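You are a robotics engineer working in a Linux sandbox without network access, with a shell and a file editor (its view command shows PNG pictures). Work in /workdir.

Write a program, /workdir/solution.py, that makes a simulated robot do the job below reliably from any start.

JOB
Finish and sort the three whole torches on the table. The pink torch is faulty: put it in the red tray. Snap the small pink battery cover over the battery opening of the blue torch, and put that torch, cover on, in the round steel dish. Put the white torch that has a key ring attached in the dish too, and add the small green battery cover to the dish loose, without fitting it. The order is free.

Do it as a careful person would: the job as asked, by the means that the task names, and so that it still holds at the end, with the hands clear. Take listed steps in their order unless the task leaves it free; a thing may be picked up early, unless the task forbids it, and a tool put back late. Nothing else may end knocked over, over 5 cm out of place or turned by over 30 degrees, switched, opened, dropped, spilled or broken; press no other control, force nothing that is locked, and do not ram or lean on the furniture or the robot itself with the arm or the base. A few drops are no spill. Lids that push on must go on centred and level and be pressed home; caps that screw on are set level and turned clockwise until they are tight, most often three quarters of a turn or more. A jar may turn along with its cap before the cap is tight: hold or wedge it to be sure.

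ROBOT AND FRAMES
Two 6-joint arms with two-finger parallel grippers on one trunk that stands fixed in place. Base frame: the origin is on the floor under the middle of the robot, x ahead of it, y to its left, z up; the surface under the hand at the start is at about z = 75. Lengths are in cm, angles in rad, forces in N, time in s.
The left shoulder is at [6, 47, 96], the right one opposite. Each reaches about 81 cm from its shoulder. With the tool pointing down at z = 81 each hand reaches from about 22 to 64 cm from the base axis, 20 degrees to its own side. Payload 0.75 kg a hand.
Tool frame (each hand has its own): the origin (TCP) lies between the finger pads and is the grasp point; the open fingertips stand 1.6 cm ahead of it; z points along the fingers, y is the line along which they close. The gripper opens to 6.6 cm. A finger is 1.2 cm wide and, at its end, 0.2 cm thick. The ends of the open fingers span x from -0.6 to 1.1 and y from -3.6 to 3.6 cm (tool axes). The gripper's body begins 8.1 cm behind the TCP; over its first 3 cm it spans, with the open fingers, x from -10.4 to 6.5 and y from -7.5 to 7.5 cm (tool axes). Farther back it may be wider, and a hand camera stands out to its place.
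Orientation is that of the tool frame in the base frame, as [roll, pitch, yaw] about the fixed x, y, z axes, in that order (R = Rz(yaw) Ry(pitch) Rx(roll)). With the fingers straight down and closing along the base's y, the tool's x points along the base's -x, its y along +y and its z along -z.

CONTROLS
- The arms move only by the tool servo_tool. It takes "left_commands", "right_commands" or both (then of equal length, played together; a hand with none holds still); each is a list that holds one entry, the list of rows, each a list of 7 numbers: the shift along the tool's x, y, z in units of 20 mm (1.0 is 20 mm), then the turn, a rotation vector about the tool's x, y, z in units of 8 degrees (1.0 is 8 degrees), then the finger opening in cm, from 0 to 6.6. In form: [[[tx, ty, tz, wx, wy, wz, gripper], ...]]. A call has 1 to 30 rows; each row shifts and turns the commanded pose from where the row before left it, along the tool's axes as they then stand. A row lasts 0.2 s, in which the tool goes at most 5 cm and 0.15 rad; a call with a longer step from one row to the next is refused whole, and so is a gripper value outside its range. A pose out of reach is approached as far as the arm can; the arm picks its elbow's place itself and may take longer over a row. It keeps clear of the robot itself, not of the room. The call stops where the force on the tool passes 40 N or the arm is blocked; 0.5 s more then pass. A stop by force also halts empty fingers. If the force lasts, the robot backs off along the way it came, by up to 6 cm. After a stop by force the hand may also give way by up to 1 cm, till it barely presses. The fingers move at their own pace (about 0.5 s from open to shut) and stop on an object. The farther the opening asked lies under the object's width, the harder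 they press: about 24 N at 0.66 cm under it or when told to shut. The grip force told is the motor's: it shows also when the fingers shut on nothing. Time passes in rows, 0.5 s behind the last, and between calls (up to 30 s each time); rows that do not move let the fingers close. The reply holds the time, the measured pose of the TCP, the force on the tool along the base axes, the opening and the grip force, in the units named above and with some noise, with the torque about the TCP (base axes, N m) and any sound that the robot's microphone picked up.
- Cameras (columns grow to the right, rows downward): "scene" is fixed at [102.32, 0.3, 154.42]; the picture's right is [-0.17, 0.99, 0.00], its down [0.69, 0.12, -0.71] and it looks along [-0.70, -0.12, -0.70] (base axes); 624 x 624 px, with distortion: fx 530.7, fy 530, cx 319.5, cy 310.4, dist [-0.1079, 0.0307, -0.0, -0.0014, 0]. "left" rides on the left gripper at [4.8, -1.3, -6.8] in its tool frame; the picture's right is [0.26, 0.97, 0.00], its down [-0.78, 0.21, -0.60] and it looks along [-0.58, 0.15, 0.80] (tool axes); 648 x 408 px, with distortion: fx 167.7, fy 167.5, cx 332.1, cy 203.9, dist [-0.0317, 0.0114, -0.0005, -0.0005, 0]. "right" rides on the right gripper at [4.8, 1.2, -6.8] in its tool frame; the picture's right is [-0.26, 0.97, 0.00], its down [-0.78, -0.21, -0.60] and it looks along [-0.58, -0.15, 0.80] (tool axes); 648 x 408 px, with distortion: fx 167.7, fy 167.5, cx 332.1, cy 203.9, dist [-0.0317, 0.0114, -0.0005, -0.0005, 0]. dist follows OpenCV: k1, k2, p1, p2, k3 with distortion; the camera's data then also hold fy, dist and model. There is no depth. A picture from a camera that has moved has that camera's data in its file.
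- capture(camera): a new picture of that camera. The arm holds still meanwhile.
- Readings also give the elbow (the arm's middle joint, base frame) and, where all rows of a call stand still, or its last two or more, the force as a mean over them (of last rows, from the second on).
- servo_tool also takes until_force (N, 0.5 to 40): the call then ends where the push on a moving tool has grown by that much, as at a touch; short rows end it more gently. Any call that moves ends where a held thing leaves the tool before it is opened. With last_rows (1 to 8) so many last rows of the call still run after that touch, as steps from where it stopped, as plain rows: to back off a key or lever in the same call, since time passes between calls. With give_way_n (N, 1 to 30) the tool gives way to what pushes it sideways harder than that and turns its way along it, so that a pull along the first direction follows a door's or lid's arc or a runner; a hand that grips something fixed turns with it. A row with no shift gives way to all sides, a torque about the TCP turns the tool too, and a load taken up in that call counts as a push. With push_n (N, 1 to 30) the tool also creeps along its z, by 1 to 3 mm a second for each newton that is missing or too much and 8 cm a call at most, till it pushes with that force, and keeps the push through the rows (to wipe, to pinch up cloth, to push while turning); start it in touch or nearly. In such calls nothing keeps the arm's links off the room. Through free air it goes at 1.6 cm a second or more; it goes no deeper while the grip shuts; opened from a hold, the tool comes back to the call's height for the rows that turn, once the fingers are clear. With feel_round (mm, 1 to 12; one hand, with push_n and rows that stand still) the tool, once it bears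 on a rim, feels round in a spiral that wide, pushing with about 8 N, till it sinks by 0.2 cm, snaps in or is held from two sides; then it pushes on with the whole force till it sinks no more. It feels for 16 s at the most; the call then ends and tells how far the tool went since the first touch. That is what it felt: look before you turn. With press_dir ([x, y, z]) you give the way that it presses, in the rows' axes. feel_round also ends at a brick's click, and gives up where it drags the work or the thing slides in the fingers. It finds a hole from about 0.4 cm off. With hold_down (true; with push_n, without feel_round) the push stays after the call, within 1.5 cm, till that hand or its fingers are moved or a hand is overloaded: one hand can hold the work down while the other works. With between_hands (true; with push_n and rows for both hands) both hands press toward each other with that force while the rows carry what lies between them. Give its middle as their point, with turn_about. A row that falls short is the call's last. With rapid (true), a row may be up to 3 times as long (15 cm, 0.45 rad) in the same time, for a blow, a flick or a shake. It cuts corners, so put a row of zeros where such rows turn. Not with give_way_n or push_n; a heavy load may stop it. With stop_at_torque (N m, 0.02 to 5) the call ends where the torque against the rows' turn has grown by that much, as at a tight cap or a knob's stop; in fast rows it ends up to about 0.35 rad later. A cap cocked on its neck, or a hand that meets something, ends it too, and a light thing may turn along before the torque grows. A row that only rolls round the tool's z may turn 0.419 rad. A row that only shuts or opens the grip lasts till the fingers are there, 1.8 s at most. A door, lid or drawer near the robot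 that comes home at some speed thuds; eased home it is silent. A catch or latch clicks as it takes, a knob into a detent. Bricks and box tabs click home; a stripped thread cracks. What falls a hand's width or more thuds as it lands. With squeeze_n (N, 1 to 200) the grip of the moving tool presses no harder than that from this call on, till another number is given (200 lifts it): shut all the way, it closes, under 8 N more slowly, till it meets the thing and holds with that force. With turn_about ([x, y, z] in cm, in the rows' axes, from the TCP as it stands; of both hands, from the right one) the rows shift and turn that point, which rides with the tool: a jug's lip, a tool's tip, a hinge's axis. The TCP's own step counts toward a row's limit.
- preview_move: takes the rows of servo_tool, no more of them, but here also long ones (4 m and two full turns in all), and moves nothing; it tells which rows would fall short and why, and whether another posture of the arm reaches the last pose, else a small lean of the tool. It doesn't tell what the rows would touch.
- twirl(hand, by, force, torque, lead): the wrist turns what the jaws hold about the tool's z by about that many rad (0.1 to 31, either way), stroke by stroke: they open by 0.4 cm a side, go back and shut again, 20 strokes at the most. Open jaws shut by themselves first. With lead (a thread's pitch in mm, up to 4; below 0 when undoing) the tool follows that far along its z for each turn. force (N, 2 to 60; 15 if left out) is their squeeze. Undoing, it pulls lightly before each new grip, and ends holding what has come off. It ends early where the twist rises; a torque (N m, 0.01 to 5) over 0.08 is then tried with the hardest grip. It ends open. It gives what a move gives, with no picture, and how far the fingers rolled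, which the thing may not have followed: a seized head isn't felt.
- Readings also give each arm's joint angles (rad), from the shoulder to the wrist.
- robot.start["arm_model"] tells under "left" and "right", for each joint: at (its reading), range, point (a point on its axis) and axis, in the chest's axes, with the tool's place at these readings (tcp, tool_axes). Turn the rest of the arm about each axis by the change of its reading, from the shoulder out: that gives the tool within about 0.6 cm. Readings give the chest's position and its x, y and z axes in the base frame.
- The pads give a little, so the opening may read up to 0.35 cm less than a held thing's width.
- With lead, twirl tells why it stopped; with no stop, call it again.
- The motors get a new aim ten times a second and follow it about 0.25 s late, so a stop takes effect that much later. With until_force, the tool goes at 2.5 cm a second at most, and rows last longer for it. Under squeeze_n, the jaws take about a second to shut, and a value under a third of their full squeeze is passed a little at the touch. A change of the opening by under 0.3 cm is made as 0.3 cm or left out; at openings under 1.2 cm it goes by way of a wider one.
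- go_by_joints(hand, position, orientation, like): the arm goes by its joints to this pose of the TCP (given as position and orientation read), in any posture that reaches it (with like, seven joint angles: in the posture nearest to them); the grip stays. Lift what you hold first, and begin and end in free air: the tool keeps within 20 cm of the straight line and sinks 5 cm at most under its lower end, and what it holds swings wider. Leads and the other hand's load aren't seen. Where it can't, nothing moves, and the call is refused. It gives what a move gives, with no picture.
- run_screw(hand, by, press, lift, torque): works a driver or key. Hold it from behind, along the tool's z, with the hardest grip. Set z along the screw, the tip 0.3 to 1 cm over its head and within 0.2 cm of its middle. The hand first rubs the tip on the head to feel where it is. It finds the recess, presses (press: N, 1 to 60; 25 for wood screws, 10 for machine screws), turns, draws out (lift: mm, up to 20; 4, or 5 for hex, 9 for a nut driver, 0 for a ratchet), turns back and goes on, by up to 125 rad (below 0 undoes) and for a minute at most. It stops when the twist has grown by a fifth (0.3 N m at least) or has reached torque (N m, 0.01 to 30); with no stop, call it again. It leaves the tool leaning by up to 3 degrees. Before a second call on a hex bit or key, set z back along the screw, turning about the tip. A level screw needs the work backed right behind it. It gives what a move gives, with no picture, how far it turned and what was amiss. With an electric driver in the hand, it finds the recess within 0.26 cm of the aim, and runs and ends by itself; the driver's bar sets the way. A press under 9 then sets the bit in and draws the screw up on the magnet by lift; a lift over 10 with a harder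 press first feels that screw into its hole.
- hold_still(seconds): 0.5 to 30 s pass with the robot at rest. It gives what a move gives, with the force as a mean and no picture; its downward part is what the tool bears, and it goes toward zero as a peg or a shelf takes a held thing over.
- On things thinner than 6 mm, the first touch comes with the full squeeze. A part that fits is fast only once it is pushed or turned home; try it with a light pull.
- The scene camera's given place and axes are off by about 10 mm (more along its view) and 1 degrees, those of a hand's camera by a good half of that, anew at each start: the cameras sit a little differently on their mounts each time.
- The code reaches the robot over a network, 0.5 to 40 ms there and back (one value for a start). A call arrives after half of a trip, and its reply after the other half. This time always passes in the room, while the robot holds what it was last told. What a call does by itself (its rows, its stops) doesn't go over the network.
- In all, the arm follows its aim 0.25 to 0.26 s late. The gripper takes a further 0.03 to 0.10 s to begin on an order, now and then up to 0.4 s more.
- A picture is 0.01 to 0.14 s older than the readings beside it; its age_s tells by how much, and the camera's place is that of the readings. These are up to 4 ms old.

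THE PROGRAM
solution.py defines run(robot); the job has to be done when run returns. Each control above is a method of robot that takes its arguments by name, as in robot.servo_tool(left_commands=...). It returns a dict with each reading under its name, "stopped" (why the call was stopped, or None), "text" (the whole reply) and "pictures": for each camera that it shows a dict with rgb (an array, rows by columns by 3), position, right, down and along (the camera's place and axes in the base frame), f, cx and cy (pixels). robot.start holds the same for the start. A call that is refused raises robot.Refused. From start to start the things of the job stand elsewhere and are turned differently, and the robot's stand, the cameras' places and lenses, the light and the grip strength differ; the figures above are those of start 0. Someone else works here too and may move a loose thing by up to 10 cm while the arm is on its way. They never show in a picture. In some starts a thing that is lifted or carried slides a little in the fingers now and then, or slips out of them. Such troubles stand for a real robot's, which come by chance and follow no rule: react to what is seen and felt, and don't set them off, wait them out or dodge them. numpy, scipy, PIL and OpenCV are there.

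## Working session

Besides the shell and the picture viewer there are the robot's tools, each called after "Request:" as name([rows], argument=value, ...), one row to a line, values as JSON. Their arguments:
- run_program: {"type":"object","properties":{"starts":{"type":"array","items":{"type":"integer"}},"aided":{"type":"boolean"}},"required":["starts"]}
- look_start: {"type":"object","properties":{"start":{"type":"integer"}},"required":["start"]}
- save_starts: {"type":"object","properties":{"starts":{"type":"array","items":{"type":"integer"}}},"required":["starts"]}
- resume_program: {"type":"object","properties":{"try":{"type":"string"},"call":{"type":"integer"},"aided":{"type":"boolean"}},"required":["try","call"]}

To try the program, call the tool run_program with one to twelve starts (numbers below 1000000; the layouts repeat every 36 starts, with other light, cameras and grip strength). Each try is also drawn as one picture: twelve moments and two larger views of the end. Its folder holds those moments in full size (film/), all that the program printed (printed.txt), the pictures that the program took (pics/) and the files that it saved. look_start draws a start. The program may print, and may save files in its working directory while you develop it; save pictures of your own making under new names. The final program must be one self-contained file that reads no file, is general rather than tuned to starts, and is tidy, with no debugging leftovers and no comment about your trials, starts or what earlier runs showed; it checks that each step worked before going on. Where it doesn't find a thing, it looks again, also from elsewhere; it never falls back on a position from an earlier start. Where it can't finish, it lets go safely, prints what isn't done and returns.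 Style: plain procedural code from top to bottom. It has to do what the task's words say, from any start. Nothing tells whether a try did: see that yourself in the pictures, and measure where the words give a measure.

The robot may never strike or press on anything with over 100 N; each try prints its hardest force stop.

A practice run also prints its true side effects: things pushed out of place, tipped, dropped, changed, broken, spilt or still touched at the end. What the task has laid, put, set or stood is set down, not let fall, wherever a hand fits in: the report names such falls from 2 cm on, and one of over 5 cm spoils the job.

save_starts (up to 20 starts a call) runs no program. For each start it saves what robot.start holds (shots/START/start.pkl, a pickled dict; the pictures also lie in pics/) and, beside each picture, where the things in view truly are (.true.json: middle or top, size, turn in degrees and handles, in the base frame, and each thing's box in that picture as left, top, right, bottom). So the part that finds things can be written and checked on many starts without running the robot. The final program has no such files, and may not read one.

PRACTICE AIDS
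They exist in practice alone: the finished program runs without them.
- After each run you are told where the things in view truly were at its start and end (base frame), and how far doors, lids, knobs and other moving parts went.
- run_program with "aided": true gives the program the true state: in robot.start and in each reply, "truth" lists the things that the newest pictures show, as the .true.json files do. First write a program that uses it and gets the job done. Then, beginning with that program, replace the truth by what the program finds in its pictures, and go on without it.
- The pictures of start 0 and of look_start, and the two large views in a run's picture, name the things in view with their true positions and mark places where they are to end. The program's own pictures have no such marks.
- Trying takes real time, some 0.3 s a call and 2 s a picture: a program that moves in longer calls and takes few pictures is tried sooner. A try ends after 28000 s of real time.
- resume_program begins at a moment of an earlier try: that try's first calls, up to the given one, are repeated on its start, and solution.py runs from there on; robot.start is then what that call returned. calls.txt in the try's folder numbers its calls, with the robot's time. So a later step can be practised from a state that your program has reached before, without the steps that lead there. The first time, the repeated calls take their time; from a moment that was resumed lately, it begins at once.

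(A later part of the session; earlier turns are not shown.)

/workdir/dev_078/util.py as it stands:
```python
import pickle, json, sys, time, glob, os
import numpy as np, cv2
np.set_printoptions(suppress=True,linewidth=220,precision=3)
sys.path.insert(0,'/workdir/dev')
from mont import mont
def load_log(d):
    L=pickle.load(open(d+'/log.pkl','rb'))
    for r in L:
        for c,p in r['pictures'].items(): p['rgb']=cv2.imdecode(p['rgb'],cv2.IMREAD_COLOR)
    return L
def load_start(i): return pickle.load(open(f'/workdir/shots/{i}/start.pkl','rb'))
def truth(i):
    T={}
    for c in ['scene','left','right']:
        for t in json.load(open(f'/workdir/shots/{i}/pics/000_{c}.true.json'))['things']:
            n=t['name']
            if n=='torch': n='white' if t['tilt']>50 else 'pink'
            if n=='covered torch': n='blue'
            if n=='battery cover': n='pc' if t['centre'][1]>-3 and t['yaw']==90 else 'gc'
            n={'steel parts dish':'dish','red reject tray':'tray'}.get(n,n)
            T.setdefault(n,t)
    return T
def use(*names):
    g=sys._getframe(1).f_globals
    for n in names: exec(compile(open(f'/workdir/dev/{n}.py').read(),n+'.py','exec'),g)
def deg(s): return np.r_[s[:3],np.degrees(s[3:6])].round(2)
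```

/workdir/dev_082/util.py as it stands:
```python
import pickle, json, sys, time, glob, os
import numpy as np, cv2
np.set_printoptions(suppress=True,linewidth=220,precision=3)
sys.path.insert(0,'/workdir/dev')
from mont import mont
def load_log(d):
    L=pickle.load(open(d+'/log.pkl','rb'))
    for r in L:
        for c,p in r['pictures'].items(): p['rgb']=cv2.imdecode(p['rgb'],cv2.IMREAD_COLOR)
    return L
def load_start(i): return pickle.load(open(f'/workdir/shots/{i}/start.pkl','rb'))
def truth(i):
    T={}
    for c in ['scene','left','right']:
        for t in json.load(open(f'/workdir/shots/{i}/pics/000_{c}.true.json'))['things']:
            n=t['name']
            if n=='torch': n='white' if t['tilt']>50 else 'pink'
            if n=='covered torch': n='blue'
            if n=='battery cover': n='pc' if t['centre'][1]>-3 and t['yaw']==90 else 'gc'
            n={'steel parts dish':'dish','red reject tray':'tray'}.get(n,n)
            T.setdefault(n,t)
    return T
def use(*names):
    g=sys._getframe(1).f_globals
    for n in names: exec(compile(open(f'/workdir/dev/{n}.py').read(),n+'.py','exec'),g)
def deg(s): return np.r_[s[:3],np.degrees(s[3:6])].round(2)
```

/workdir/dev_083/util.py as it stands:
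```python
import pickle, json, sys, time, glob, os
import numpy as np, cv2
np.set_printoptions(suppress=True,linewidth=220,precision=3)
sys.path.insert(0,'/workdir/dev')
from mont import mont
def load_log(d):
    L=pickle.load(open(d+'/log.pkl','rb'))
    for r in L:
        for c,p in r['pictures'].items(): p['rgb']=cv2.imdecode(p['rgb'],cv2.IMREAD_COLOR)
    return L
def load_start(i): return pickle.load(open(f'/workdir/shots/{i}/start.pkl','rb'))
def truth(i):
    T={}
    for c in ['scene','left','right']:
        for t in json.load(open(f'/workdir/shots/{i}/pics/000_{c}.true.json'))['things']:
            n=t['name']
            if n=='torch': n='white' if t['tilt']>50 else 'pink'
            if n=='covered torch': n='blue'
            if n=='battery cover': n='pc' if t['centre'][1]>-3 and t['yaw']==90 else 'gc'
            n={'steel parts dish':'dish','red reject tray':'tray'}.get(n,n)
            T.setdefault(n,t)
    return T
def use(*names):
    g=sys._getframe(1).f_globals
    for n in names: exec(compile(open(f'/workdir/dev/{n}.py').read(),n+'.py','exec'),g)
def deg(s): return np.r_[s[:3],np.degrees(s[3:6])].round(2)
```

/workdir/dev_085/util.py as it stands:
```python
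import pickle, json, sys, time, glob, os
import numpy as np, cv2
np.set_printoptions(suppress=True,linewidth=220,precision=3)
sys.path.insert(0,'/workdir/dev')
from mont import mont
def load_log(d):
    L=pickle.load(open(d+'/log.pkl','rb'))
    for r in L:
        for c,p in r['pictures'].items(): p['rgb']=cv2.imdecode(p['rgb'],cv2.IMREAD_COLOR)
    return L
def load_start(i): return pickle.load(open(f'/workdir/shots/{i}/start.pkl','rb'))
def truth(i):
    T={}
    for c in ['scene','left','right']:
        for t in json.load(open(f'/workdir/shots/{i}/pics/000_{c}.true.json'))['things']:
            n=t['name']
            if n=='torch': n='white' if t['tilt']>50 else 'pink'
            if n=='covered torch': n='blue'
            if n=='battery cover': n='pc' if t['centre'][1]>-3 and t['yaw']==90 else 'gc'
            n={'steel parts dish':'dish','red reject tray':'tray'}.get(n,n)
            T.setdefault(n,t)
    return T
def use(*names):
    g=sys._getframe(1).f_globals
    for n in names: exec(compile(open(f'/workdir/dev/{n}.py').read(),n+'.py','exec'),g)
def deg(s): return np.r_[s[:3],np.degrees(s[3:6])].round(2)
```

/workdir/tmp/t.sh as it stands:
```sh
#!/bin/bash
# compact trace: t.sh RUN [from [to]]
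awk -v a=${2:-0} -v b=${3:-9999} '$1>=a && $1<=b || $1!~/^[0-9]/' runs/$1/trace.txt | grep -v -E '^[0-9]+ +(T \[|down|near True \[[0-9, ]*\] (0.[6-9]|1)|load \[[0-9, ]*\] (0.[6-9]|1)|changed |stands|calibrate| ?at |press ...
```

```bash
cd /workdir && cat dev/act.py
```

```text
# ---------------------------------------------------------------- finding, taking and setting down

def is_look_alike(world, view, thing, pose, merit):
    """Whether a sighting is rather another thing of the job, something that lay there while the thing was
    known to be elsewhere, or something that has twice been ruled out."""
    for other in world["things"].values():
        if other is not thing and other["pose"] is not None and "flat" in other and "flat" in thing:
            if other["length"] >= thing["length"] and distance(other["pose"], pose) < 2.2:
                return other["colour"] == thing["colour"] or thing["colour"] == "white"
    if view.get("fixed") and thing["origin"] is not None and distance(thing["origin"], pose) > 4:
        if not has_changed(world["first view"], view, dict(thing, pose=pose)):
            return True
    return sum(distance(place, pose) < 2 and merit < most + 0.08 for most, place in thing["misses"]) >= 2


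def sightings(world, view, thing, middle=(46, -5), reach=(29, 49)):
    """The merits and poses of what may be the thing in a picture."""
    found = search(view, thing, middle, reach)
    trace("  sight", thing["name"], *[(round(merit, 2), pose if k == 0 else pose[:2, 3]) for k, (merit, pose) in enumerate(found)])
    return [(merit, pose) for merit, pose in found if not is_look_alike(world, view, thing, pose, merit)]


def accept(thing, found, leeway=0.0):
    """Takes the best of these sightings for the thing and rules out much poorer ones elsewhere, if it is good
    enough; tells whether it is."""
    merit, pose = max(found, key=lambda pair: pair[0], default=(0, None))
    if merit <= thing["merit"] - leeway:
        return False
    thing["pose"] = pose
    thing["misses"] += 2 * [other for other in found if other[0] < merit - 0.08 and distance(other[1], pose) > 2.5]
    return True


def find(world, thing):
    """Looks for a thing till it shows clearly: with the scene camera, then with the hands from several places.
    In the end a poorer sighting will do, the more so for a cover by a vessel, whose rim can half hide it."""
    free = [arm for arm in world["arms"] if not arm["load"]]
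    for arm in free:
        park(arm)
    views = [scene_view(world)]
    found = sightings(world, views[0], thing)
    for arm in free:
        side = 1 if arm["side"] == "left" else -1
        for x, y, lean in ((30, 26, 0), (46, 22, 0), (48, 20, 0.4), (48, 4, 0.4), (46, 4, 0), (30, 6, 0)):
            if all(merit <= thing["merit"] for merit, _ in found):
                move(arm, hand([x, y * side, 98], -0.5 * side, (lean, 0)))
                views.append(look(world, arm))
                found += sightings(world, views[-1], thing, (x + 5 + 10 * lean, (y - 3) * side), 17)
        park(arm)
    if accept(thing, found, 0.06):
        return True
    rims = [other["pose"][:2, 3] for other in world["things"].values()
            if "rim share" in other and other["pose"] is not None]
    if thing.get("flat") and accept(thing, [pair for view in views for middle in rims
                                            for pair in sightings(world, view, thing, middle, 9)], 0.16):
        return True
    thing["pose"], thing["misses"] = None, [miss for miss in thing["misses"] if miss[0] < 1]
    return False


def rule_out(thing):
    """Forgets a thing's pose, and counts that place against later sightings."""
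    thing["misses"].append((1, thing["pose"]))
    thing["pose"] = None


def confirm(world, arm, thing):
    """Measures a thing from close above; tells whether it is where it was thought to be."""
    view = look(world, arm)
    if is_on_lens(thing["pose"]):
        pose, merit = refit(view, thing, thing["pose"])
        found = merit > 0.42
    else:
        rests = [rest_of(thing, thing["pose"])] if thing["flat"] else thing["rests"]
        merit, pose = identify(view, dict(thing, rests=rests), thing["pose"][:2, 3], 0.5 * thing["length"])
        found = merit > 0.6
    trace("confirm", thing["name"], round(merit, 2), view["located"], pose)
    if found:
        thing["pose"] = pose
    else:
        rule_out(thing)
    return found


def withdraw(arm):
    """Backs the open fingers away from where they are."""
    now = tool_pose(arm)
    if not move(arm, backed(now, 4), raised(backed(now, 6), 3)):
        move(arm, raised(tool_pose(arm), 8))


def still_holds(arm):
    """Whether the load is still between the fingers; if not, the hand is cleared and the thing counts as lost."""
    load = arm["load"]
    if load and arm["opening"] > 0.55 * load["width"]:
        load["thing"]["pose"] = tool_pose(arm) @ load["pose"]
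        return True
    if load:
        trace("lost", load["thing"]["name"], arm["opening"])
        load["thing"]["pose"], arm["load"] = None, None
        set_grip(arm, load["width"] + 1.5)
        withdraw(arm)
    return False


def make_way(world, arm):
    """Parks the other hand, unless it holds something."""
    for other in world["arms"]:
        if other is not arm and not other["load"]:
            park(other)


def come_close(world, arm, thing, styles):
    """Brings the open fingers to just short of a thing in the best of the styles, looking at it again and again
    on the way. Returns that grip, or None."""
    make_way(world, arm)
    grip = None
    for glance in range(3):
        begun, grip = grip, best_grip(arm, thing, styles, obstacles(world, thing))[1]
        if grip is None:
            if begun:                               # seen from close by, the thing can't be had that way
                thing["fumbles"].append((arm["side"], begun["style"]))
            else:
                rule_out(thing)
            return None
        arm["grip"], hover = grip["opening"], backed(thing["pose"] @ grip["tool"], HOVER)
        if glance and np.linalg.norm(gap(tool_pose(arm), hover) * [1, 1, 1, 10, 10, 10]) < 2.5:
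            break
        if not move(arm, hover):
            return fumble(arm, thing, grip)
        if not confirm(world, arm, thing):
            return None
    trace("pick", arm["side"], thing["name"], str(grip["style"]), round(grip["width"], 2))
    for back, least in ((3.5, 0.4), (0.9 if thing["flat"] else 0.4, 0.2)):
        through = settle(arm, backed(thing["pose"] @ grip["tool"], back), moves=2)
        view = look(world, arm)
        pose, share = refit(view, thing, thing["pose"])
        trace(" near", through, view["located"], round(share, 2), pose)
        pose = pose if share > 0.45 else thing["pose"]
        if not through or share < least or distance(pose, thing["pose"]) > 0.8:
            return fumble(arm, thing, grip)
        thing["pose"] = pose
    if thing["flat"]:
        rest = HOLLOW_UP if hollowness(view, pose) > 0.12 else DOME_UP
        trace(" hollow", round(hollowness(view, pose), 3))
        if rest is not grip["rest"]:
            thing["pose"] = refit(view, thing, on_table(*pose[:2, 3], heading(pose)) @ rest)[0]
            grip = make_grip(thing, thing["pose"], grip["style"])
            trace(" other side", thing["pose"])
    return grip


def fumble(arm, thing, grip):
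    """Gives up a grip that went wrong; the thing has to be looked for anew."""
    thing["pose"] = None
    thing["fumbles"].append((arm["side"], grip["style"]))
    set_grip(arm, grip["opening"])
    withdraw(arm)


def bearing_down(arm, tool):
    """The pose to aim at for the fingertips to bear lightly at a tool pose; the shorter the arm, the stiffer it is."""
    return raised(tool, -0.45 * min(np.linalg.norm(tool[:2, 3] - shoulder(arm)) / 36, 1) ** 2)


def take_hold(arm, thing, grip):
    """Goes the last bit and shuts the fingers, which squares the thing up between them. For a cover the
    fingertips bear on the table, so as to get below its curve. Tells whether the thing is held."""
    tool = thing["pose"] @ grip["tool"]
    if thing["flat"]:
        through = settle(arm, raised(tool, 0.4), moves=2) and move(arm, bearing_down(arm, tool))
    else:
        through = settle(arm, tool, 0.1)
    trace(" at", gap(tool_pose(arm), tool), arm["force"])
    slip = gap(inv(grip["tool"]), inv(tool_pose(arm)) @ thing["pose"]) * [1, 0, 1, 0, 1, 0]
    if through:
        set_grip(arm, 0, thing["squeeze"])
    for _ in range(6):
        if through and thing["flat"] and arm["opening"] > grip["width"] + 0.1:      # held back by the table's friction
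            trace(" held back", arm["opening"], arm["force"])
            send(arm, [raised(arm["aim"], 0.2)] * 6)
    trace(" shut", arm["opening"], round(grip["width"], 2), slip)
    if not through or abs(arm["opening"] + 0.15 - grip["width"]) > 0.15 + 0.25 * grip["width"]:
        fumble(arm, thing, grip)
        return False
    arm["load"] = dict(grip, thing=thing, pose=nudged(inv(grip["tool"]), slip), source=thing["pose"])
    thing["fumbles"], thing["origin"] = [], thing["pose"] if thing["origin"] is None else thing["origin"]
    return True


def pick(world, arm, thing, styles):
    """Takes a thing in the best of these styles; tells whether it is held."""
    grip = come_close(world, arm, thing, styles)
    return grip is not None and take_hold(arm, thing, grip)


def let_go(arm, room=0.9):
    """Opens the fingers by so much and backs them away."""
    set_grip(arm, arm["opening"] + room)
    arm["load"] = None
    withdraw(arm)


def measure_load(world, arm, image=None):
    """Looks, and finds how the load has slid, pivoted and rolled between the pads.
    Returns the picture, posed in the tool's frame, and the share of the load's outline found in it."""
    load, view = arm["load"], dict(look(world, arm), pose=arm["mount"])
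    axis = load["pose"][:3, 0] * [1, 0, 1] / np.linalg.norm(load["pose"][::2, 0])
    jaws = frame(load["pose"][:3, 3], np.column_stack([axis, [0, 1, 0], np.cross(axis, [0, 1, 0])]))
    shape, flat = load["thing"]["shape"], load["thing"]["flat"]
    roll = 0.15 if shape is OPEN_TORCH and load["rest"] is STANDING else 0.002
    pose, share = fit_pose(shape, inv(jaws) @ load["pose"], dict(view, pose=inv(jaws) @ arm["mount"]),
                           image or load["thing"]["image"],
                           [0.4, 0.03, 0.05 if flat else 0.25, roll, 0.02 if flat else 0.15, 0.004], (10, 5, 3, 2, 2))
    trace(" load", view["located"], round(share, 2), gap(np.eye(4), load["tool"] @ jaws @ pose))
    if share > 0.45:
        load["pose"] = jaws @ pose
    return view, share


def carry_over(arm, goal):
    """Lifts the load and carries it to above a tool pose; tells whether it got there in the fingers."""
    level = TABLE + CARRY + arm["load"]["thing"]["dangle"]
    lifted = [raised(pose, max(level - lowest_point(arm["load"], pose), 0)) for pose in (tool_pose(arm), goal)]
    through = move(arm, *lifted)
    return still_holds(arm) and through


def lower_onto(world, arm, pose):
    """Carries the load to a pose on the table and keeps hold of it; tells whether it got there."""
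    if pose is None or not carry_over(arm, pose @ inv(arm["load"]["pose"])):
        return False
    for height in (1.0, 0.05):
        measure_load(world, arm)
        settle(arm, raised(pose @ inv(arm["load"]["pose"]), height), 0.1)
        if not still_holds(arm):
            return False
    return True


def set_down(world, arm, places):
    """Sets the load down at the best of some places, or else right below; tells whether that went as planned."""
    load = arm["load"]
    pose = place_on_table(world, arm, places)
    trace("set down", load["thing"]["name"], pose)
    planned = lower_onto(world, arm, pose)
    if arm["load"]:
        if not planned:
            move(arm, raised(tool_pose(arm), TABLE + 0.3 - lowest_point(load, tool_pose(arm))))
            load["thing"]["pose"] = None
        move(arm, raised(tool_pose(arm), -0.2))
        relax(arm)
        let_go(arm, 2.2)
    if planned and load["rest"] is STANDING and not is_on_lens(pose):
        load["thing"]["pose"] = None                # a torch doesn't keep its balance on its narrow side
    load["thing"]["misses"] = []
    return planned


def put_back(world, arm):
    """Frees a hand, if possible where it took its load."""
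    if still_holds(arm):
        load = arm["load"]
        set_down(world, arm, [(-5, [], load["source"])] + table_places(world, load["thing"], load["rest"]))


def easiest_arm(world, thing, arms, styles):
    """The cost of taking a thing where it is, and the arm that does it best."""
    tree = obstacles(world, thing)
    return min(((best_grip(arm, thing, styles, tree)[0], arm) for arm in arms), key=lambda pair: pair[0])


def draw_clear(world, cover):
    """Draws a cover away from a wall that leaves no room for a finger, or from the robot's body, with the
    fingertips pressed on its back. Tells whether that was the trouble."""
    tree, middle = obstacles(world, cover), cover["pose"][:3, 3]
    walls = [(tree.data[tree.query(middle + [0, 0, 2])[1], :2], 5), ([TRUNK_EDGE[0], middle[1]], 10.5),
             *((shoulder(arm), COLUMN + 12) for arm in world["arms"])]
    length, away = max(((room - np.linalg.norm(middle[:2] - wall), np.r_[middle[:2] - wall, 0])
                        for wall, room in walls), key=lambda pair: pair[0])
    away, points, options = away / np.linalg.norm(away), hand_points(0.7), []
    for arm, swing, lean in product(world["arms"], (0, np.pi), (0, 0.3, 0.6)):
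        tip = middle + (-0.5 if lean else 0.2) * away + [0, 0, COVER_TOP]          # leaning tips bear on one edge
        tool = backed(hand(tip, np.arctan2(away[1], away[0]) + swing, -lean * away[:2]), TIP)
        cost, needs = approach(arm, tool, points, tree)
        options.append((cost + pose_cost(arm, frame(length * away) @ tool, points, tree) + 10 * lean, needs))
    best = cheapest(options)
    if length < 1.5 or best is None:
        return False
    arm, tool = best[1][0]
    trace("draw", arm["side"], round(best[0], 1), round(length, 1), tool, away)
    make_way(world, arm)
    arm["grip"], cover["pose"] = 0.7, None
    for back in (HOVER, 3.5, 0.8):
        if not settle(arm, backed(tool, back), moves=2):
            break
        look(world, arm)
    else:
        move(arm, tool, bearing_down(arm, tool), bearing_down(arm, frame(length * away) @ tool), step=0.5)
        trace(" drawn", gap(tool, tool_pose(arm)), arm["force"])
    withdraw(arm)
    return True


def bring_in_reach(world, thing, arms, styles, places):
    """Sees to it that one of these arms can take a thing in one of these styles: where that is awkward, it is
    first moved to the best of places(its way of resting). Returns that arm, or None."""
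    any_style = BY_THE_EDGES if thing["flat"] else BY_THE_HEAD
    for moved in range(4):
        if thing["pose"] is None and not find(world, thing):
            return None
        cost, arm = easiest_arm(world, thing, arms, styles)
        helping_cost, helper = easiest_arm(world, thing, world["arms"], any_style)
        trace("reach", thing["name"], round(cost, 1), round(helping_cost, 1))
        if thing["flat"] and helping_cost > 4 and moved < 2 and draw_clear(world, thing):
            continue
        if cost < min(helping_cost + 4 * (moved + 1), OUT_OF_REACH):
            return arm
        if not (pick(world, helper, thing, any_style) and set_down(world, helper, places(helper["load"]["rest"]))):
            return None
    return None


def put_in(world, arm, vessel, aside):
    """Sets the load down in a vessel, which is looked at again just before; tells whether it was let go there."""
    seen_at = None
    for _ in range(4):
        if vessel["pose"] is None and not find(world, vessel):
            return False
        goal = place_in_vessel(world, arm, vessel, aside)
        trace("put in", arm["load"]["thing"]["name"], goal)
        if goal is None or not carry_over(arm, goal):
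            return False
        if (stands_there(look(world, arm), vessel) or stands_there(scene_view(world), vessel)
                or seen_at is not None and distance(seen_at, vessel["pose"]) < 0.7):
            break
        seen_at, vessel["pose"] = vessel["pose"], None
        if not carry_over(arm, frame([*(MIDDLE - goal[:2, 3]), 0]) @ goal):
            return False
    else:
        return False
    move(arm, raised(goal, 3.8), raised(goal, 2.7))
    look(world, arm)
    lag = 0
    for height in (2.7, 2.1, 1.5, 1.0, 0.5, 0):
        move(arm, raised(goal, height))
        trace(" down", height, gap(tool_pose(arm), raised(goal, height)), arm["force"], arm["opening"])
        last_lag, lag = lag, tool_pose(arm)[2, 3] - goal[2, 3] - height
        if 0.2 < last_lag < lag - 0.25:             # the load has landed on something
            break
    if lag > 0.3:
        relax(arm)
    if not still_holds(arm):
        return False
    let_go(arm)
    return True
```

```bash
cd /workdir && grep -nE "dish" runs/086_start2021/trace.txt | cut -c1-220; echo; grep -nE "dish" runs/086_start2023/trace.txt | cut -c1-220; cat runs/086_start2021/printed.txt | head; ls runs/086_start2021
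```

```text
4:27   sight dish 0.95 <[ 40.3  -19.43  75.01] [-0.  1.  1.]>
26:53   changed dish 0.0
46:67   stands dish 0.58 [-0.07 -0.  ]
53:79   changed dish 6.4
54:79   sight dish 0.95 <[ 40.29 -19.43  75.01] [-0.  1.  0.]>
61:79   changed dish 6.4
71:93   stands dish 0.49 [-0.07 -0.02]
78:106   changed dish 16.2
79:106   sight dish 0.92 <[ 40.29 -19.43  75.01] [-0.  1.  1.]>
88:106   changed dish 16.2
143:242   stands dish 0.1 [0.25 0.56]
144:243   stands dish 0.17 [ 0.72 -0.38]
145:245   sight dish 0.85 <[ 46.24 -22.04  75.  ] [-0.  1.  0.]>
147:247   stands dish 0.61 [-0.02 -0.04]
154:260   changed dish 91.8
155:260   sight dish 0.89 <[ 46.28 -22.06  75.  ] [-0.  1. -0.]>
167:260   changed dish 92.0

4:27   sight dish 0.91 <[ 38.2 -16.9  75. ] [ 0.  1. -0.]>
27:55   changed dish 0.0
47:69   stands dish 0.52 [-0.04  0.05]
54:82   changed dish 6.4
55:82   sight dish 0.91 <[ 38.2 -16.9  75. ] [ 0.  1. -0.]>
62:82   changed dish 6.4
72:97   stands dish 0.39 [-0.05  0.05]
79:110   changed dish 25.2
80:110   sight dish 0.89 <[ 38.21 -16.9   75.  ] [0. 1. 0.]>
91:110   changed dish 25.4
158:272   stands dish 0.04 [ 0.46 -0.32]
159:273   stands dish 0.09 [0.28 0.65]
160:275   sight dish 0.84 <[ 43.21 -19.44  75.  ] [ 0.  1. -0.]>
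162:278   stands dish 0.62 [0.   0.01]
169:290   changed dish 86.5
170:290   sight dish 0.76 <[ 43.22 -19.45  75.  ] [ 1.  2. -1.]>
182:290   changed dish 86.5
after107.pkl
after261.pkl
after54.pkl
after80.pkl
ahead.pkl
calls.txt
film
film.png
log.pkl
pics
printed.txt
solution.py
trace.txt
views.pkl
```

```bash
cd /workdir && cat dev/job.py
```

```text
# ---------------------------------------------------------------- fitting the cover
# The right hand (the holder) keeps the torch standing on the table and watches; the left one (the placer)
# lays the cover on the opening, lets go of it and presses it home with its shut fingertips.

def cover_is_on(world):
    """The cover snaps as it goes home and pops as it comes off."""
    sounds = [word for line in world["sounds"] for word in line.replace(",", " ").split() if word in ("snap", "pop")]
    return sounds[-1:] == ["snap"]


def work_places(world):
    """Poses in which the torch can stand while one hand holds it and the other fetches and presses the cover."""
    placer = world["arms"][0]
    torch, cover = world["things"]["blue torch"], world["things"]["pink cover"]
    holding, placing = make_grip(torch, STANDING, FROM_TAIL[0]), make_grip(cover, cover["pose"], FROM_SQUARE_END[0])
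    holder_points, placer_points = hand_points(holding["opening"]), hand_points(placing["opening"])
    fetching = cKDTree(np.vstack([carry(backed(cover["pose"] @ placing["tool"], back), placer_points)
                                  for back in (0, HOVER)]))

    def working(pose, tree):
        held, pressed = pose @ holding["tool"], frame([-1, 0, -2.5]) @ pose @ SEAT @ placing["tool"]
        body = np.vstack([carry(pose, TORCH["skin"]), carry(held, holder_points)])
        cost = (pose_cost(placer, pressed, placer_points, tree) + 0.5 * crowding(tree, body, 2.0)
                + crowding(fetching, body, 4.0) + abs(heading(pose) - np.pi / 2)
                + 0.2 * max(pose[1, 3] + 5 - cover["pose"][1, 3], 0))
        return cost, [(placer, pose @ SEAT @ placing["tool"])]

    return table_places(world, torch, STANDING, np.radians([60, 75, 90, 105]), working)


def lens_places(world):
    """Poses in which the torch can stand on its lens and be taken by the holder, or at worst be turned from above."""
    torch = world["things"]["blue torch"]
    return (places_to_take(world, torch, ON_LENS, world["arms"][1], FROM_TAIL[0])
            + table_places(world, torch, ON_LENS, ALL_ROUND, lambda pose, tree: (8, [])))


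def take_by_tail(world, holder):
    """Gets the blue torch into the holder's fingers with its opening free. Where the torch lies on its side
    or points the wrong way for that, it is first stood on its lens."""
    torch = world["things"]["blue torch"]
    for _ in range(6):
        if torch["pose"] is None and not find(world, torch):
            return False
        if is_lying(torch["pose"]) or easiest_arm(world, torch, [holder], FROM_TAIL)[0] > 4:
            arm = bring_in_reach(world, torch, world["arms"], UPENDING,
                                 lambda rest: places_to_take(world, torch, rest, holder, FROM_TAIL[0]))
            if arm is not None and pick(world, arm, torch, UPENDING):
                set_down(world, arm, lens_places(world))
        elif pick(world, holder, torch, FROM_TAIL):
            view = measure_load(world, holder)[0]
            trace(" window", darkness(view, blueness(view), holder["load"]["pose"], [-1, 0, 1.53], [0.6, 0, 1.35]))
            if darkness(view, blueness(view), holder["load"]["pose"], [-1, 0, 1.53], [0.6, 0, 1.35]) > 0.18:
                return True
            holder["load"]["pose"] = holder["load"]["pose"] @ UPSIDE_DOWN        # the opening isn't on this side
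            set_down(world, holder, lens_places(world))
    return False


def brace_torch(world, holder):
    """Takes the blue torch by its tail and presses it lightly onto the table at a good place to work."""
    if not (take_by_tail(world, holder)
            and lower_onto(world, holder, place_on_table(world, holder, work_places(world)))):
        return False
    move(holder, raised(tool_pose(holder), -0.4))
    send(holder, [raised(holder["aim"], -0.4)] * 2)
    return measure_load(world, holder)[1] > 0.6 and still_holds(holder)


def cover_on_torch(holder, guess):
    """The cover's pose in the torch's frame as the holder's camera sees it, or None."""
    view = snap_view(holder)
    view["pose"] = inv(holder["load"]["pose"]) @ holder["mount"]
    pose, share = fit_pose(COVER, guess, view, pinkness, [0.4, 0.4, 0.005, 0.002, 0.002, 0.08], (8, 4, 2, 2))
    trace(" cover", round(share, 2), gap(SEAT, guess), gap(SEAT, pose))
    return pose if share > 0.37 else None


def lay_cover(world, holder, placer):
    """Lowers the held cover onto the opening and lets go of it there; returns its pose on the torch, or None."""
    torch = holder["load"]["thing"]["pose"]
    for height in (1.2, 0.6, 0.25, 0.15, 0.15, 0.15):
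        goal = torch @ frame([0, 0, height]) @ SEAT @ inv(placer["load"]["pose"])
        if height > 1:
            settle(placer, goal, 0.1, 2)
            measure_load(world, placer, image=pinkness)
        else:
            creep(placer, goal)
        if not (still_holds(placer) and still_holds(holder)):
            return None
        believed = inv(torch) @ tool_pose(placer) @ placer["load"]["pose"]
        seen = cover_on_torch(holder, believed)
        if seen is None:
            return None
        placer["drift"][:3] += torch[:3, :3] @ (seen[:3, 3] - believed[:3, 3])
        if height < 0.3 and np.linalg.norm(gap(SEAT, seen)[:2]) < 0.1:
            break
    send(placer, [raised(placer["aim"], -0.15), raised(placer["aim"], -0.3)])
    set_grip(placer, placer["opening"] + 0.6)
    placer["load"] = None
    settle(placer, raised(tool_pose(placer), 1.2), 0.5)
    return cover_on_torch(holder, frame([*seen[:2, 3], SEAT[2, 3]]))


def press_cover(world, holder, placer, seen):
    """Presses the loose cover over the torch's crest, with the fingertips a little apart so that it can't roll
    out from under them. Returns its pose on the torch afterwards, or None."""
    torch, facing = holder["load"]["thing"]["pose"], tool_pose(placer)[:3, :3]
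    crest = carry(torch, [SEAT[0, 3] - 0.2, seen[1, 3] / 2, SEAT[2, 3] + COVER_TOP])
    touching = frame(crest - facing @ [-0.5, 0, TIP], facing)
    settle(placer, raised(touching, 0.6))
    set_grip(placer, 0.7)
    creep(placer, raised(touching, 0.15))
    jacobian = forward(placer["chain"], placer["joints"])[1]
    down = jacobian @ (jacobian[2] / [1, 1, 1, 0.3, 0.3, 0.3])        # the step of the aim that pushes straight down
    down /= -down[2]
    lowest = placer["read"][2, 3] - 0.7
    for _ in range(26):
        through = send(placer, [nudged(placer["aim"], down * depth) for depth in (0.2, 0.4)])
        trace(" press", placer["force"][2], gap(touching, tool_pose(placer))[:3], holder["read"][:3, 3])
        if cover_is_on(world) or not through or placer["force"][2] > 26 or placer["read"][2, 3] < lowest:
            break
        if placer["force"][2] > 9:
            lowest = max(lowest, placer["read"][2, 3] - 0.25)
    settle(placer, raised(tool_pose(placer), 1.5), 0.5)
    return cover_on_torch(holder, seen)


def retake_cover(holder, placer, load, seen):
    """Takes the loose cover off the torch in the grip that laid it there; tells whether it is held."""
    tool = holder["load"]["thing"]["pose"] @ seen @ inv(load["pose"])
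    set_grip(placer, load["width"] + 1)
    settle(placer, raised(tool, 0.8))
    creep(placer, tool)
    set_grip(placer, 0, load["thing"]["squeeze"])
    placer["load"] = load
    settle(placer, raised(tool_pose(placer), 1.2), 0.5)
    return still_holds(placer)


def seat_cover(world, holder, placer):
    """Lays the held cover on the torch and presses it, anew while it lies askew or doesn't snap. One that has
    left the fingers early but caught in the opening is pressed as it lies."""
    load = placer["load"]
    for tries_left in (2, 1, 0):
        seen = lay_cover(world, holder, placer)
        if seen is not None and not cover_is_on(world):
            off = np.abs(gap(SEAT, seen) - [0.09, 0, 0, 0, 0, 0])
            if np.all(off[[0, 1, 5]] < [0.25, 0.17, 0.2]) or not tries_left:
                seen = press_cover(world, holder, placer, seen)
        if cover_is_on(world) or seen is None or not tries_left or not retake_cover(holder, placer, load, seen):
            break
    for _ in range(3):
        if cover_is_on(world) or placer["load"] or not still_holds(holder):
            return
        seen = cover_on_torch(holder, raised(SEAT, 0.15))
        if seen is None:
            return
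        press_cover(world, holder, placer, seen)


def turn_over(world, cover):
    """Stands a cover that lies hollow side up on one end, a little past upright, and lets it tip over."""
    arm = bring_in_reach(world, cover, world["arms"], OVERTURNING,
                         lambda rest: places_to_take(world, cover, rest, world["arms"][0], OVERTURNING[0]))
    if arm is not None and pick(world, arm, cover, OVERTURNING):
        if not is_hollow_up(cover["pose"]):
            return put_back(world, arm)
        set_down(world, arm, [place for rest in TIPPING for place in table_places(world, cover, rest, ALL_ROUND)])
        cover["pose"] = None


def ready_cover(world, placer):
    """Sees to it that the pink cover lies dome up where the placer can take it; tells whether it does."""
    cover = world["things"]["pink cover"]
    for _ in range(4):
        arm = bring_in_reach(world, cover, world["arms"], BY_THE_EDGES, lambda rest: table_places(world, cover, rest))
        if arm is None:
            return False
        if come_close(world, arm, cover, BY_THE_EDGES):
            withdraw(arm)
            if not is_hollow_up(cover["pose"]):
                arm = bring_in_reach(world, cover, [placer], FROM_SQUARE_END,
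                                     lambda rest: places_to_take(world, cover, rest, placer, FROM_SQUARE_END[0]))
                return arm is not None
            turn_over(world, cover)
    return False


def fit_cover(world):
    """One try at snapping the pink cover on. If it works, the holder is left with the torch in its fingers."""
    placer, holder = world["arms"]
    torch, cover = world["things"]["blue torch"], world["things"]["pink cover"]
    torch["shape"] = OPEN_TORCH
    if (ready_cover(world, placer) and brace_torch(world, holder)
            and pick(world, placer, cover, FROM_SQUARE_END) and not is_hollow_up(cover["pose"])
            and carry_over(placer, torch["pose"] @ frame([4, 0, 1.8]) @ SEAT @ inv(placer["load"]["pose"]))):
        measure_load(world, placer, image=pinkness)
        save(world, "ahead")  # trace
        seat_cover(world, holder, placer)
        cover["pose"] = None
    put_back(world, placer)
    park(placer)
    if cover_is_on(world):
        torch["shape"] = TORCH
    elif still_holds(holder) and carry_over(holder, frame([0, -15, 0]) @ tool_pose(holder)):
        if cover["pose"] is None:
            accept(cover, sightings(world, scene_view(world), cover), 0.06)
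        set_down(world, holder, lens_places(world))


# ---------------------------------------------------------------- the job

def deliver(world, thing, vessel, aside):
    """One try at bringing a thing into a vessel; tells whether it was let go there."""
    if vessel["pose"] is None and not find(world, vessel):
        return False
    arm = next((arm for arm in world["arms"] if arm["load"]), None)
    if arm is None:
        reaches = [np.linalg.norm(vessel["pose"][:2, 3] - shoulder(arm)) for arm in world["arms"]]
        arms = [arm for arm, reach in zip(world["arms"], reaches) if reach <= max(min(reaches), 65)]
        styles = BY_THE_EDGES if thing["flat"] else BY_THE_HEAD
        arm = bring_in_reach(world, thing, arms, styles, lambda rest: table_places(world, thing, rest))
        if arm is None or not pick(world, arm, thing, styles):
            return False
    return put_in(world, arm, vessel, aside)


def take_stock(world):
    """Frees and parks the hands, and looks anew for each thing whose place has changed in the scene picture."""
    for arm in world["arms"]:
        put_back(world, arm)
        park(arm)
    before, world["view"] = world["view"], scene_view(world)
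    world.setdefault("first view", world["view"])
    for thing in world["things"].values():
        known = thing["pose"] is not None
        fitted = thing["name"] == "pink cover" and cover_is_on(world)
        if fitted or known and not has_changed(before, world["view"], thing):
            continue
        if accept(thing, sightings(world, world["view"], thing)):
            if thing["vessel"] and not is_within(thing, thing["vessel"]):
                thing["vessel"] = None
        elif not (thing["vessel"] or known and "rim share" in thing and stands_there(world["view"], thing)):
            thing["pose"] = None


def sort_thing(world, thing, vessel, aside):
    """One try at a thing. It counts as in its vessel once it shows there, or something new there and it nowhere."""
    needs_cover = thing["name"] == "blue torch"
    if needs_cover and not cover_is_on(world):
        fit_cover(world)
    ready = not needs_cover or cover_is_on(world)
    let_go_there = ready and deliver(world, thing, vessel, aside)
    before, left_at, thing["pose"] = world["view"], thing["pose"], None
    take_stock(world)
    if ready and thing["origin"] is not None and (vessel["pose"] is not None or find(world, vessel)):
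        something_new = has_changed(before, world["view"], vessel)
        if thing["pose"] is None and not (let_go_there and something_new):
            find(world, thing)
        if thing["pose"] is None and something_new:
            thing["pose"], thing["vessel"] = left_at if let_go_there else vessel["pose"], vessel
        elif is_within(thing, vessel):
            thing["vessel"] = vessel
    trace("SORTED", thing["name"], let_go_there, bool(thing["vessel"]))
    save(world, "after%d" % len(LOG))  # trace


def run(robot):
    """Gives each thing three tries, and comes back twice to whatever is left undone."""
    sounds = []
    world = {"robot": robot, "sounds": sounds, "things": make_things(), "view": None,
             "arms": [make_arm(robot, side, sounds) for side in ("left", "right")]}
    survey(world)
    take_stock(world)
    things = world["things"]
    goals = [(things["pink torch"], things["tray"], 0), (things["green cover"], things["dish"], 0),
             (things["white torch"], things["dish"], 1.8), (things["blue torch"], things["dish"], -2.0)]
    goals = [goal for goal in goals if goal[0]["name"] not in SKIP]  # trace
    for _ in range(3):
        for thing, vessel, aside in goals:
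            for _ in range(3):
                if not thing["vessel"] or thing is things["blue torch"] and not cover_is_on(world):
                    thing["vessel"] = None
                    sort_thing(world, thing, vessel, aside)
    if not cover_is_on(world):
        print("Not done: the pink cover is not on the blue torch.")
    for thing, vessel, _ in goals:
        if not thing["vessel"]:
            print(f"Not done: the {thing['name']} is not in the {vessel['name']}.")
```

```bash
cd /workdir && W=170 tmp/t.sh 086_start2021 106 250 | head -90; ls runs/086_start2021/film; cat tmp/v.py
```

```text
106   sight dish 0.92 <[ 40.29 -19.43  75.01] [-0.  1.  1.]>
106   sight white torch 0.62 <[52.75  3.61 76.2 ] [97.  0. 40.]>
106 SORTED white torch True True
106 reach pink cover 0.4 0.4
109 confirm pink cover 0.92 [172] <[30.37 -0.06 75.  ] [-0. -0. 90.]>
109 pick right pink cover (0, 0, 0, -0.2) 1.27
115  hollow 0.0
116 reach pink cover 0.8 0.4
116 reach blue torch 2.2 0.5
121 confirm blue torch 0.86 [175] <[26.03 -4.77 76.49] [ -0.   7. -99.]>
121 pick left blue torch (0, 24, 0, -1.1) 2.36
131  shut 2.16 2.36 [ 0.06 -0.   -0.09  0.    0.1   0.  ]
131 set down blue torch <[40.   -4.   78.15] [-180.   90.    0.]>
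148 confirm blue torch 1.0 [236] <[40.05 -3.99 78.16] [   5.   90. -175.]>
148 pick right blue torch (0, 40, 0, -1.1) 2.36
158  shut 2.14 2.36 [-0.22  0.   -0.2  -0.   -0.3   0.  ]
159  window 0.5514412
174 confirm pink cover 0.94 [155] <[30.36 -0.03 75.  ] [-0. -0. 90.]>
174 pick left pink cover (180, -24, 0, -0.2) 1.27
180  hollow 0.0
184  shut 1.16 1.27 [-0.13  0.   -0.18 -0.   -0.5  -0.  ]
186 STATE ahead
235 !! heard: snap
239 put in blue torch <[ 39.93 -21.73  78.99] [180. -26.  15.]>
245   sight dish 0.85 <[ 46.24 -22.04  75.  ] [-0.  1.  0.]>
245 put in blue torch <[ 46.3  -23.98  78.99] [180. -26.  15.]>
00_0s.png
01_34s.png
02_66s.png
03_109s.png
04_132s.png
05_167s.png
06_196s.png
07_242s.png
08_314s.png
09_395s.png
10_481s.png
11_517s.png
import sys,glob; sys.path.insert(0,'/workdir/dev')
from util import *
# usage: v.py rundir cols call[:x0,y0,w] ...   (call index as in trace)
d=glob.glob('runs/'+sys.argv[1]+'*')[0]; L=pickle.load(open(d+'/log.pkl','rb')); ims=[]
for a in sys.argv[3:]:
    n,*c=a.split(':'); r=L[int(n)]
    for cam,p in r['pictures'].items():
        i=cv2.imdecode(p['rgb'],cv2.IMREAD_COLOR)[...,::-1].copy()
        if c:
            x,y,w=map(int,c[0].split(',')); i=cv2.copyMakeBorder(i,400,400,400,400,0)[y+400-w//2:y+400+w//2,x+400-w//2:x+400+w//2]; i=cv2.resize(i,(420,420),interpolation=cv2.INTER_CUBIC)
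        cv2.putText(i,f'{n} {cam}',(2,14),0,0.5,(0,255,255),1); ims.append(i)
mont(ims,int(sys.argv[2]))
```

View /workdir/runs/086_start2021/film.png

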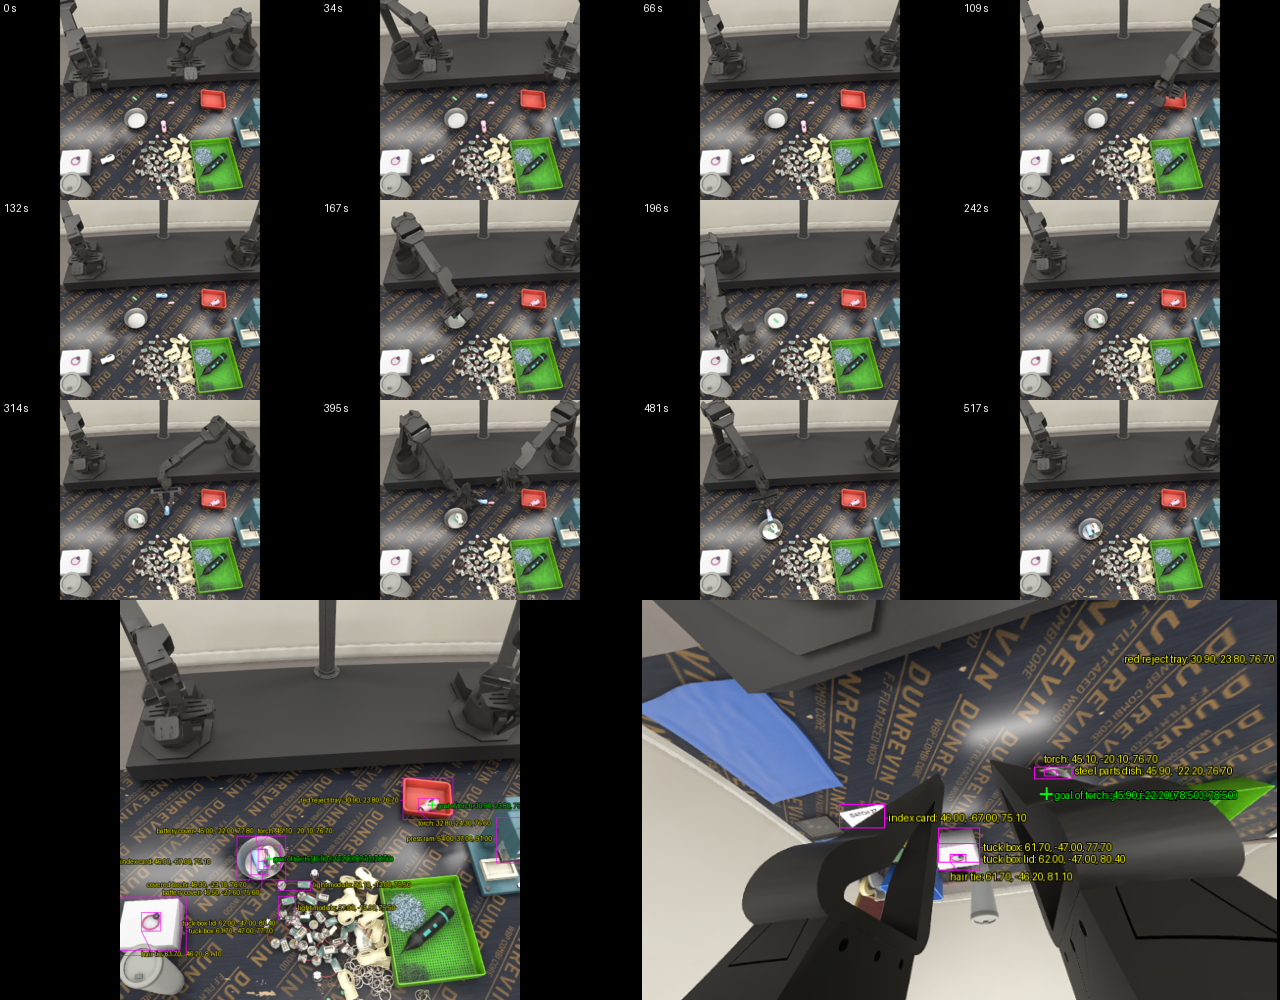

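```bash
cd /workdir && sed -n 1,200p runs/086_start2021/trace.txt | awk -F' ' '$1>=158' | cut -c1-200 | head -70; sed -n 155,250p runs/086_start2021/calls.txt | cut -c1-100 | head -100
```

```text
158  shut 2.14 2.36 [-0.22  0.   -0.2  -0.   -0.3   0.  ]
159  load [126] 0.71 [-0.27 -0.03 -0.04 -0.9   0.1  -0.4 ]
159  window 0.5514412
162  load [189] 0.85 [-0.28 -0.03 -0.02  0.2   0.3  -0.7 ]
165  load [209] 0.86 [-0.27 -0.03 -0.03  0.4   0.2  -0.8 ]
171  load [211] 0.85 [-0.28 -0.02 -0.01  0.7   0.   -0.9 ]
174 confirm pink cover 0.94 [155] <[30.36 -0.03 75.  ] [-0. -0. 90.]>
174 pick left pink cover (180, -24, 0, -0.2) 1.27
177  near True [171] 0.97 <[30.36 -0.03 75.  ] [-0. -0. 90.]>
180  near True [151] 0.99 <[30.36 -0.03 75.  ] [-0. -0. 90.]>
180  hollow 0.0
183  at [-0.11  0.18  0.12  0.5   0.2   0.  ] [ 5.1 -8.1  0.9]
184  shut 1.16 1.27 [-0.13  0.   -0.18 -0.   -0.5  -0.  ]
186  load [165] 0.68 [ 0.13 -0.03  0.06  0.   -0.1  -0.1 ]
186 STATE ahead
189  load [126] 0.67 [ 0.16 -0.03  0.02 -0.    0.1  -0.1 ]
190  cover 0.73 [-0.    0.13  1.12 -0.1   0.6  -0.3 ] [-0.18  0.23  1.12 -0.1   0.6  -0.2 ]
203  cover 0.71 [ 0.12  0.04  0.41 -0.2   0.1   0.2 ] [ 0.15  0.11  0.41 -0.2   0.1   0.7 ]
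211  cover 0.61 [ 0.04  0.02  0.16 -0.2  -0.1  -0.  ] [ 0.04 -0.01  0.16 -0.2  -0.1   0.1 ]
215  cover 1.0 [ 0.04 -0.01  0.    0.    0.    0.  ] [ 0.17  0.03  0.   -0.   -0.   -0.1 ]
228  press 6.9 [-0.03 -0.02  0.09] [28.83 -6.74 76.67]
229  press 6.1 [-0.04 -0.04  0.1 ] [28.83 -6.74 76.67]
230  press 9.4 [-0.03 -0.02  0.07] [28.83 -6.74 76.67]
231  press 10.2 [-0.03  0.    0.05] [28.83 -6.74 76.67]
232  press 13.4 [-0.    0.01  0.04] [28.83 -6.74 76.67]
233  press 14.4 [-0.    0.02  0.02] [28.83 -6.74 76.67]
234  press 17.6 [-0.02  0.03 -0.01] [28.83 -6.74 76.67]
235 !! heard: snap
235  press 20.9 [-0.02  0.05 -0.09] [28.83 -6.74 76.67]
237  cover 0.69 [ 0.17  0.03  0.   -0.   -0.   -0.1 ] [ 0.09 -0.01 -0.   -0.   -0.   -0.3 ]
239 put in blue torch <[ 39.93 -21.73  78.99] [180. -26.  15.]>
242   stands dish 0.1 [0.25 0.56]
243   stands dish 0.17 [ 0.72 -0.38]
245   sight dish 0.85 <[ 46.24 -22.04  75.  ] [-0.  1.  0.]>
245 put in blue torch <[ 46.3  -23.98  78.99] [180. -26.  15.]>
247   stands dish 0.61 [-0.02 -0.04]
250  down 2.7 [-0.07 -0.07 -0.02 -0.3   0.2   0.1 ] [ 6.1  4.4 -1.5] 2.14
251  down 2.1 [ 0.02  0.01 -0.07 -0.2  -0.2   0.4 ] [-2.2 -1.2 -2.4] 2.14
252  down 1.5 [ 0.06  0.03  0.15  0.   -0.2   0.4 ] [-5.1 -4.5 -4.6] 2.14
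253  down 1.0 [ 0.03  0.06 -0.11  0.2   0.    0.1 ] [-2.4 -3.2 -1. ] 2.14
254  down 0.5 [ 0.07 -0.05  0.02  0.2  -0.2  -0.  ] [-6.3 -6.2 -0.6] 2.14
255  down 0 [-0.13  0.06 -0.02  0.1   0.1   0.2 ] [ 0.7 -1.6 -2. ] 2.14
260   changed dish 91.8
260   sight dish 0.89 <[ 46.28 -22.06  75.  ] [-0.  1. -0.]>
260   changed tray 0.0
260   changed pink torch 0.0
260   changed white torch 30.7
260   sight white torch 0.62 <[52.76  3.61 76.2 ] [97.  0. 40.]> 0.58 [ 45.19 -20.1 ] 0.57 [ 48.36 -24.85]
260   changed white torch 0.0
260   changed white torch 27.3
260   changed white torch 28.0
260   sight blue torch 0.61 <[ 46.45 -22.84  76.5 ] [-0.  7. 19.]>
260   changed blue torch 30.3
260   changed green cover 9.6
260   sight green cover
260   changed dish 92.0
260 SORTED blue torch True True
260 real time 514
155 360.1 s servo_tool
156 361.6 s servo_tool
157 363.1 s servo_tool
158 364.4 s servo_tool
159 364.4 s capture
160 371.8 s servo_tool
161 373.8 s servo_tool
162 373.8 s capture
163 376.9 s servo_tool
164 378.5 s servo_tool
165 378.5 s capture
166 380.6 s servo_tool
167 382.2 s servo_tool
168 383.7 s servo_tool
169 385.2 s servo_tool
170 386.1 s servo_tool
171 386.2 s capture
172 393.4 s servo_tool
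173 394.7 s servo_tool
174 394.7 s capture
175 398.1 s servo_tool
176 399.6 s servo_tool
177 399.6 s capture
178 402.0 s servo_tool
179 403.5 s servo_tool
180 403.5 s capture
181 405.8 s servo_tool
182 407.3 s servo_tool
183 408.8 s servo_tool
184 412.2 s servo_tool
185 414.7 s servo_tool
186 414.7 s capture
187 417.8 s servo_tool
188 419.3 s servo_tool
189 419.3 s capture
190 419.9 s capture
191 420.8 s servo_tool
192 421.5 s servo_tool
193 422.2 s servo_tool
194 422.9 s servo_tool
195 423.7 s servo_tool
196 424.4 s servo_tool
197 425.1 s servo_tool
198 425.9 s servo_tool
199 426.6 s servo_tool
200 427.3 s servo_tool
201 428.2 s servo_tool
202 429.0 s servo_tool
203 429.0 s capture
204 429.8 s servo_tool
205 430.5 s servo_tool
206 431.2 s servo_tool
207 431.9 s servo_tool
208 432.6 s servo_tool
209 433.4 s servo_tool
210 434.2 s servo_tool
211 434.2 s capture
212 435.7 s servo_tool
213 437.7 s servo_tool
214 439.2 s servo_tool
215 439.2 s capture
216 440.8 s servo_tool
217 442.3 s servo_tool
218 443.8 s servo_tool
219 445.1 s servo_tool
220 445.9 s servo_tool
221 446.6 s servo_tool
222 447.3 s servo_tool
223 448.1 s servo_tool
224 448.8 s servo_tool
225 449.5 s servo_tool
226 450.2 s servo_tool
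227 451.0 s servo_tool
228 451.9 s servo_tool
229 452.8 s servo_tool
230 453.8 s servo_tool
231 454.7 s servo_tool
232 455.6 s servo_tool
233 456.5 s servo_tool
234 457.5 s servo_tool
235 458.4 s servo_tool
236 460.1 s servo_tool
237 460.1 s capture
238 466.7 s servo_tool
239 469.0 s servo_tool
240 475.9 s servo_tool
241 480.8 s servo_tool
242 480.8 s capture
243 481.5 s capture
244 486.5 s servo_tool
245 486.5 s capture
246 492.3 s servo_tool
247 492.3 s capture
248 495.0 s servo_tool
249 495.0 s capture
250 497.2 s servo_tool
```

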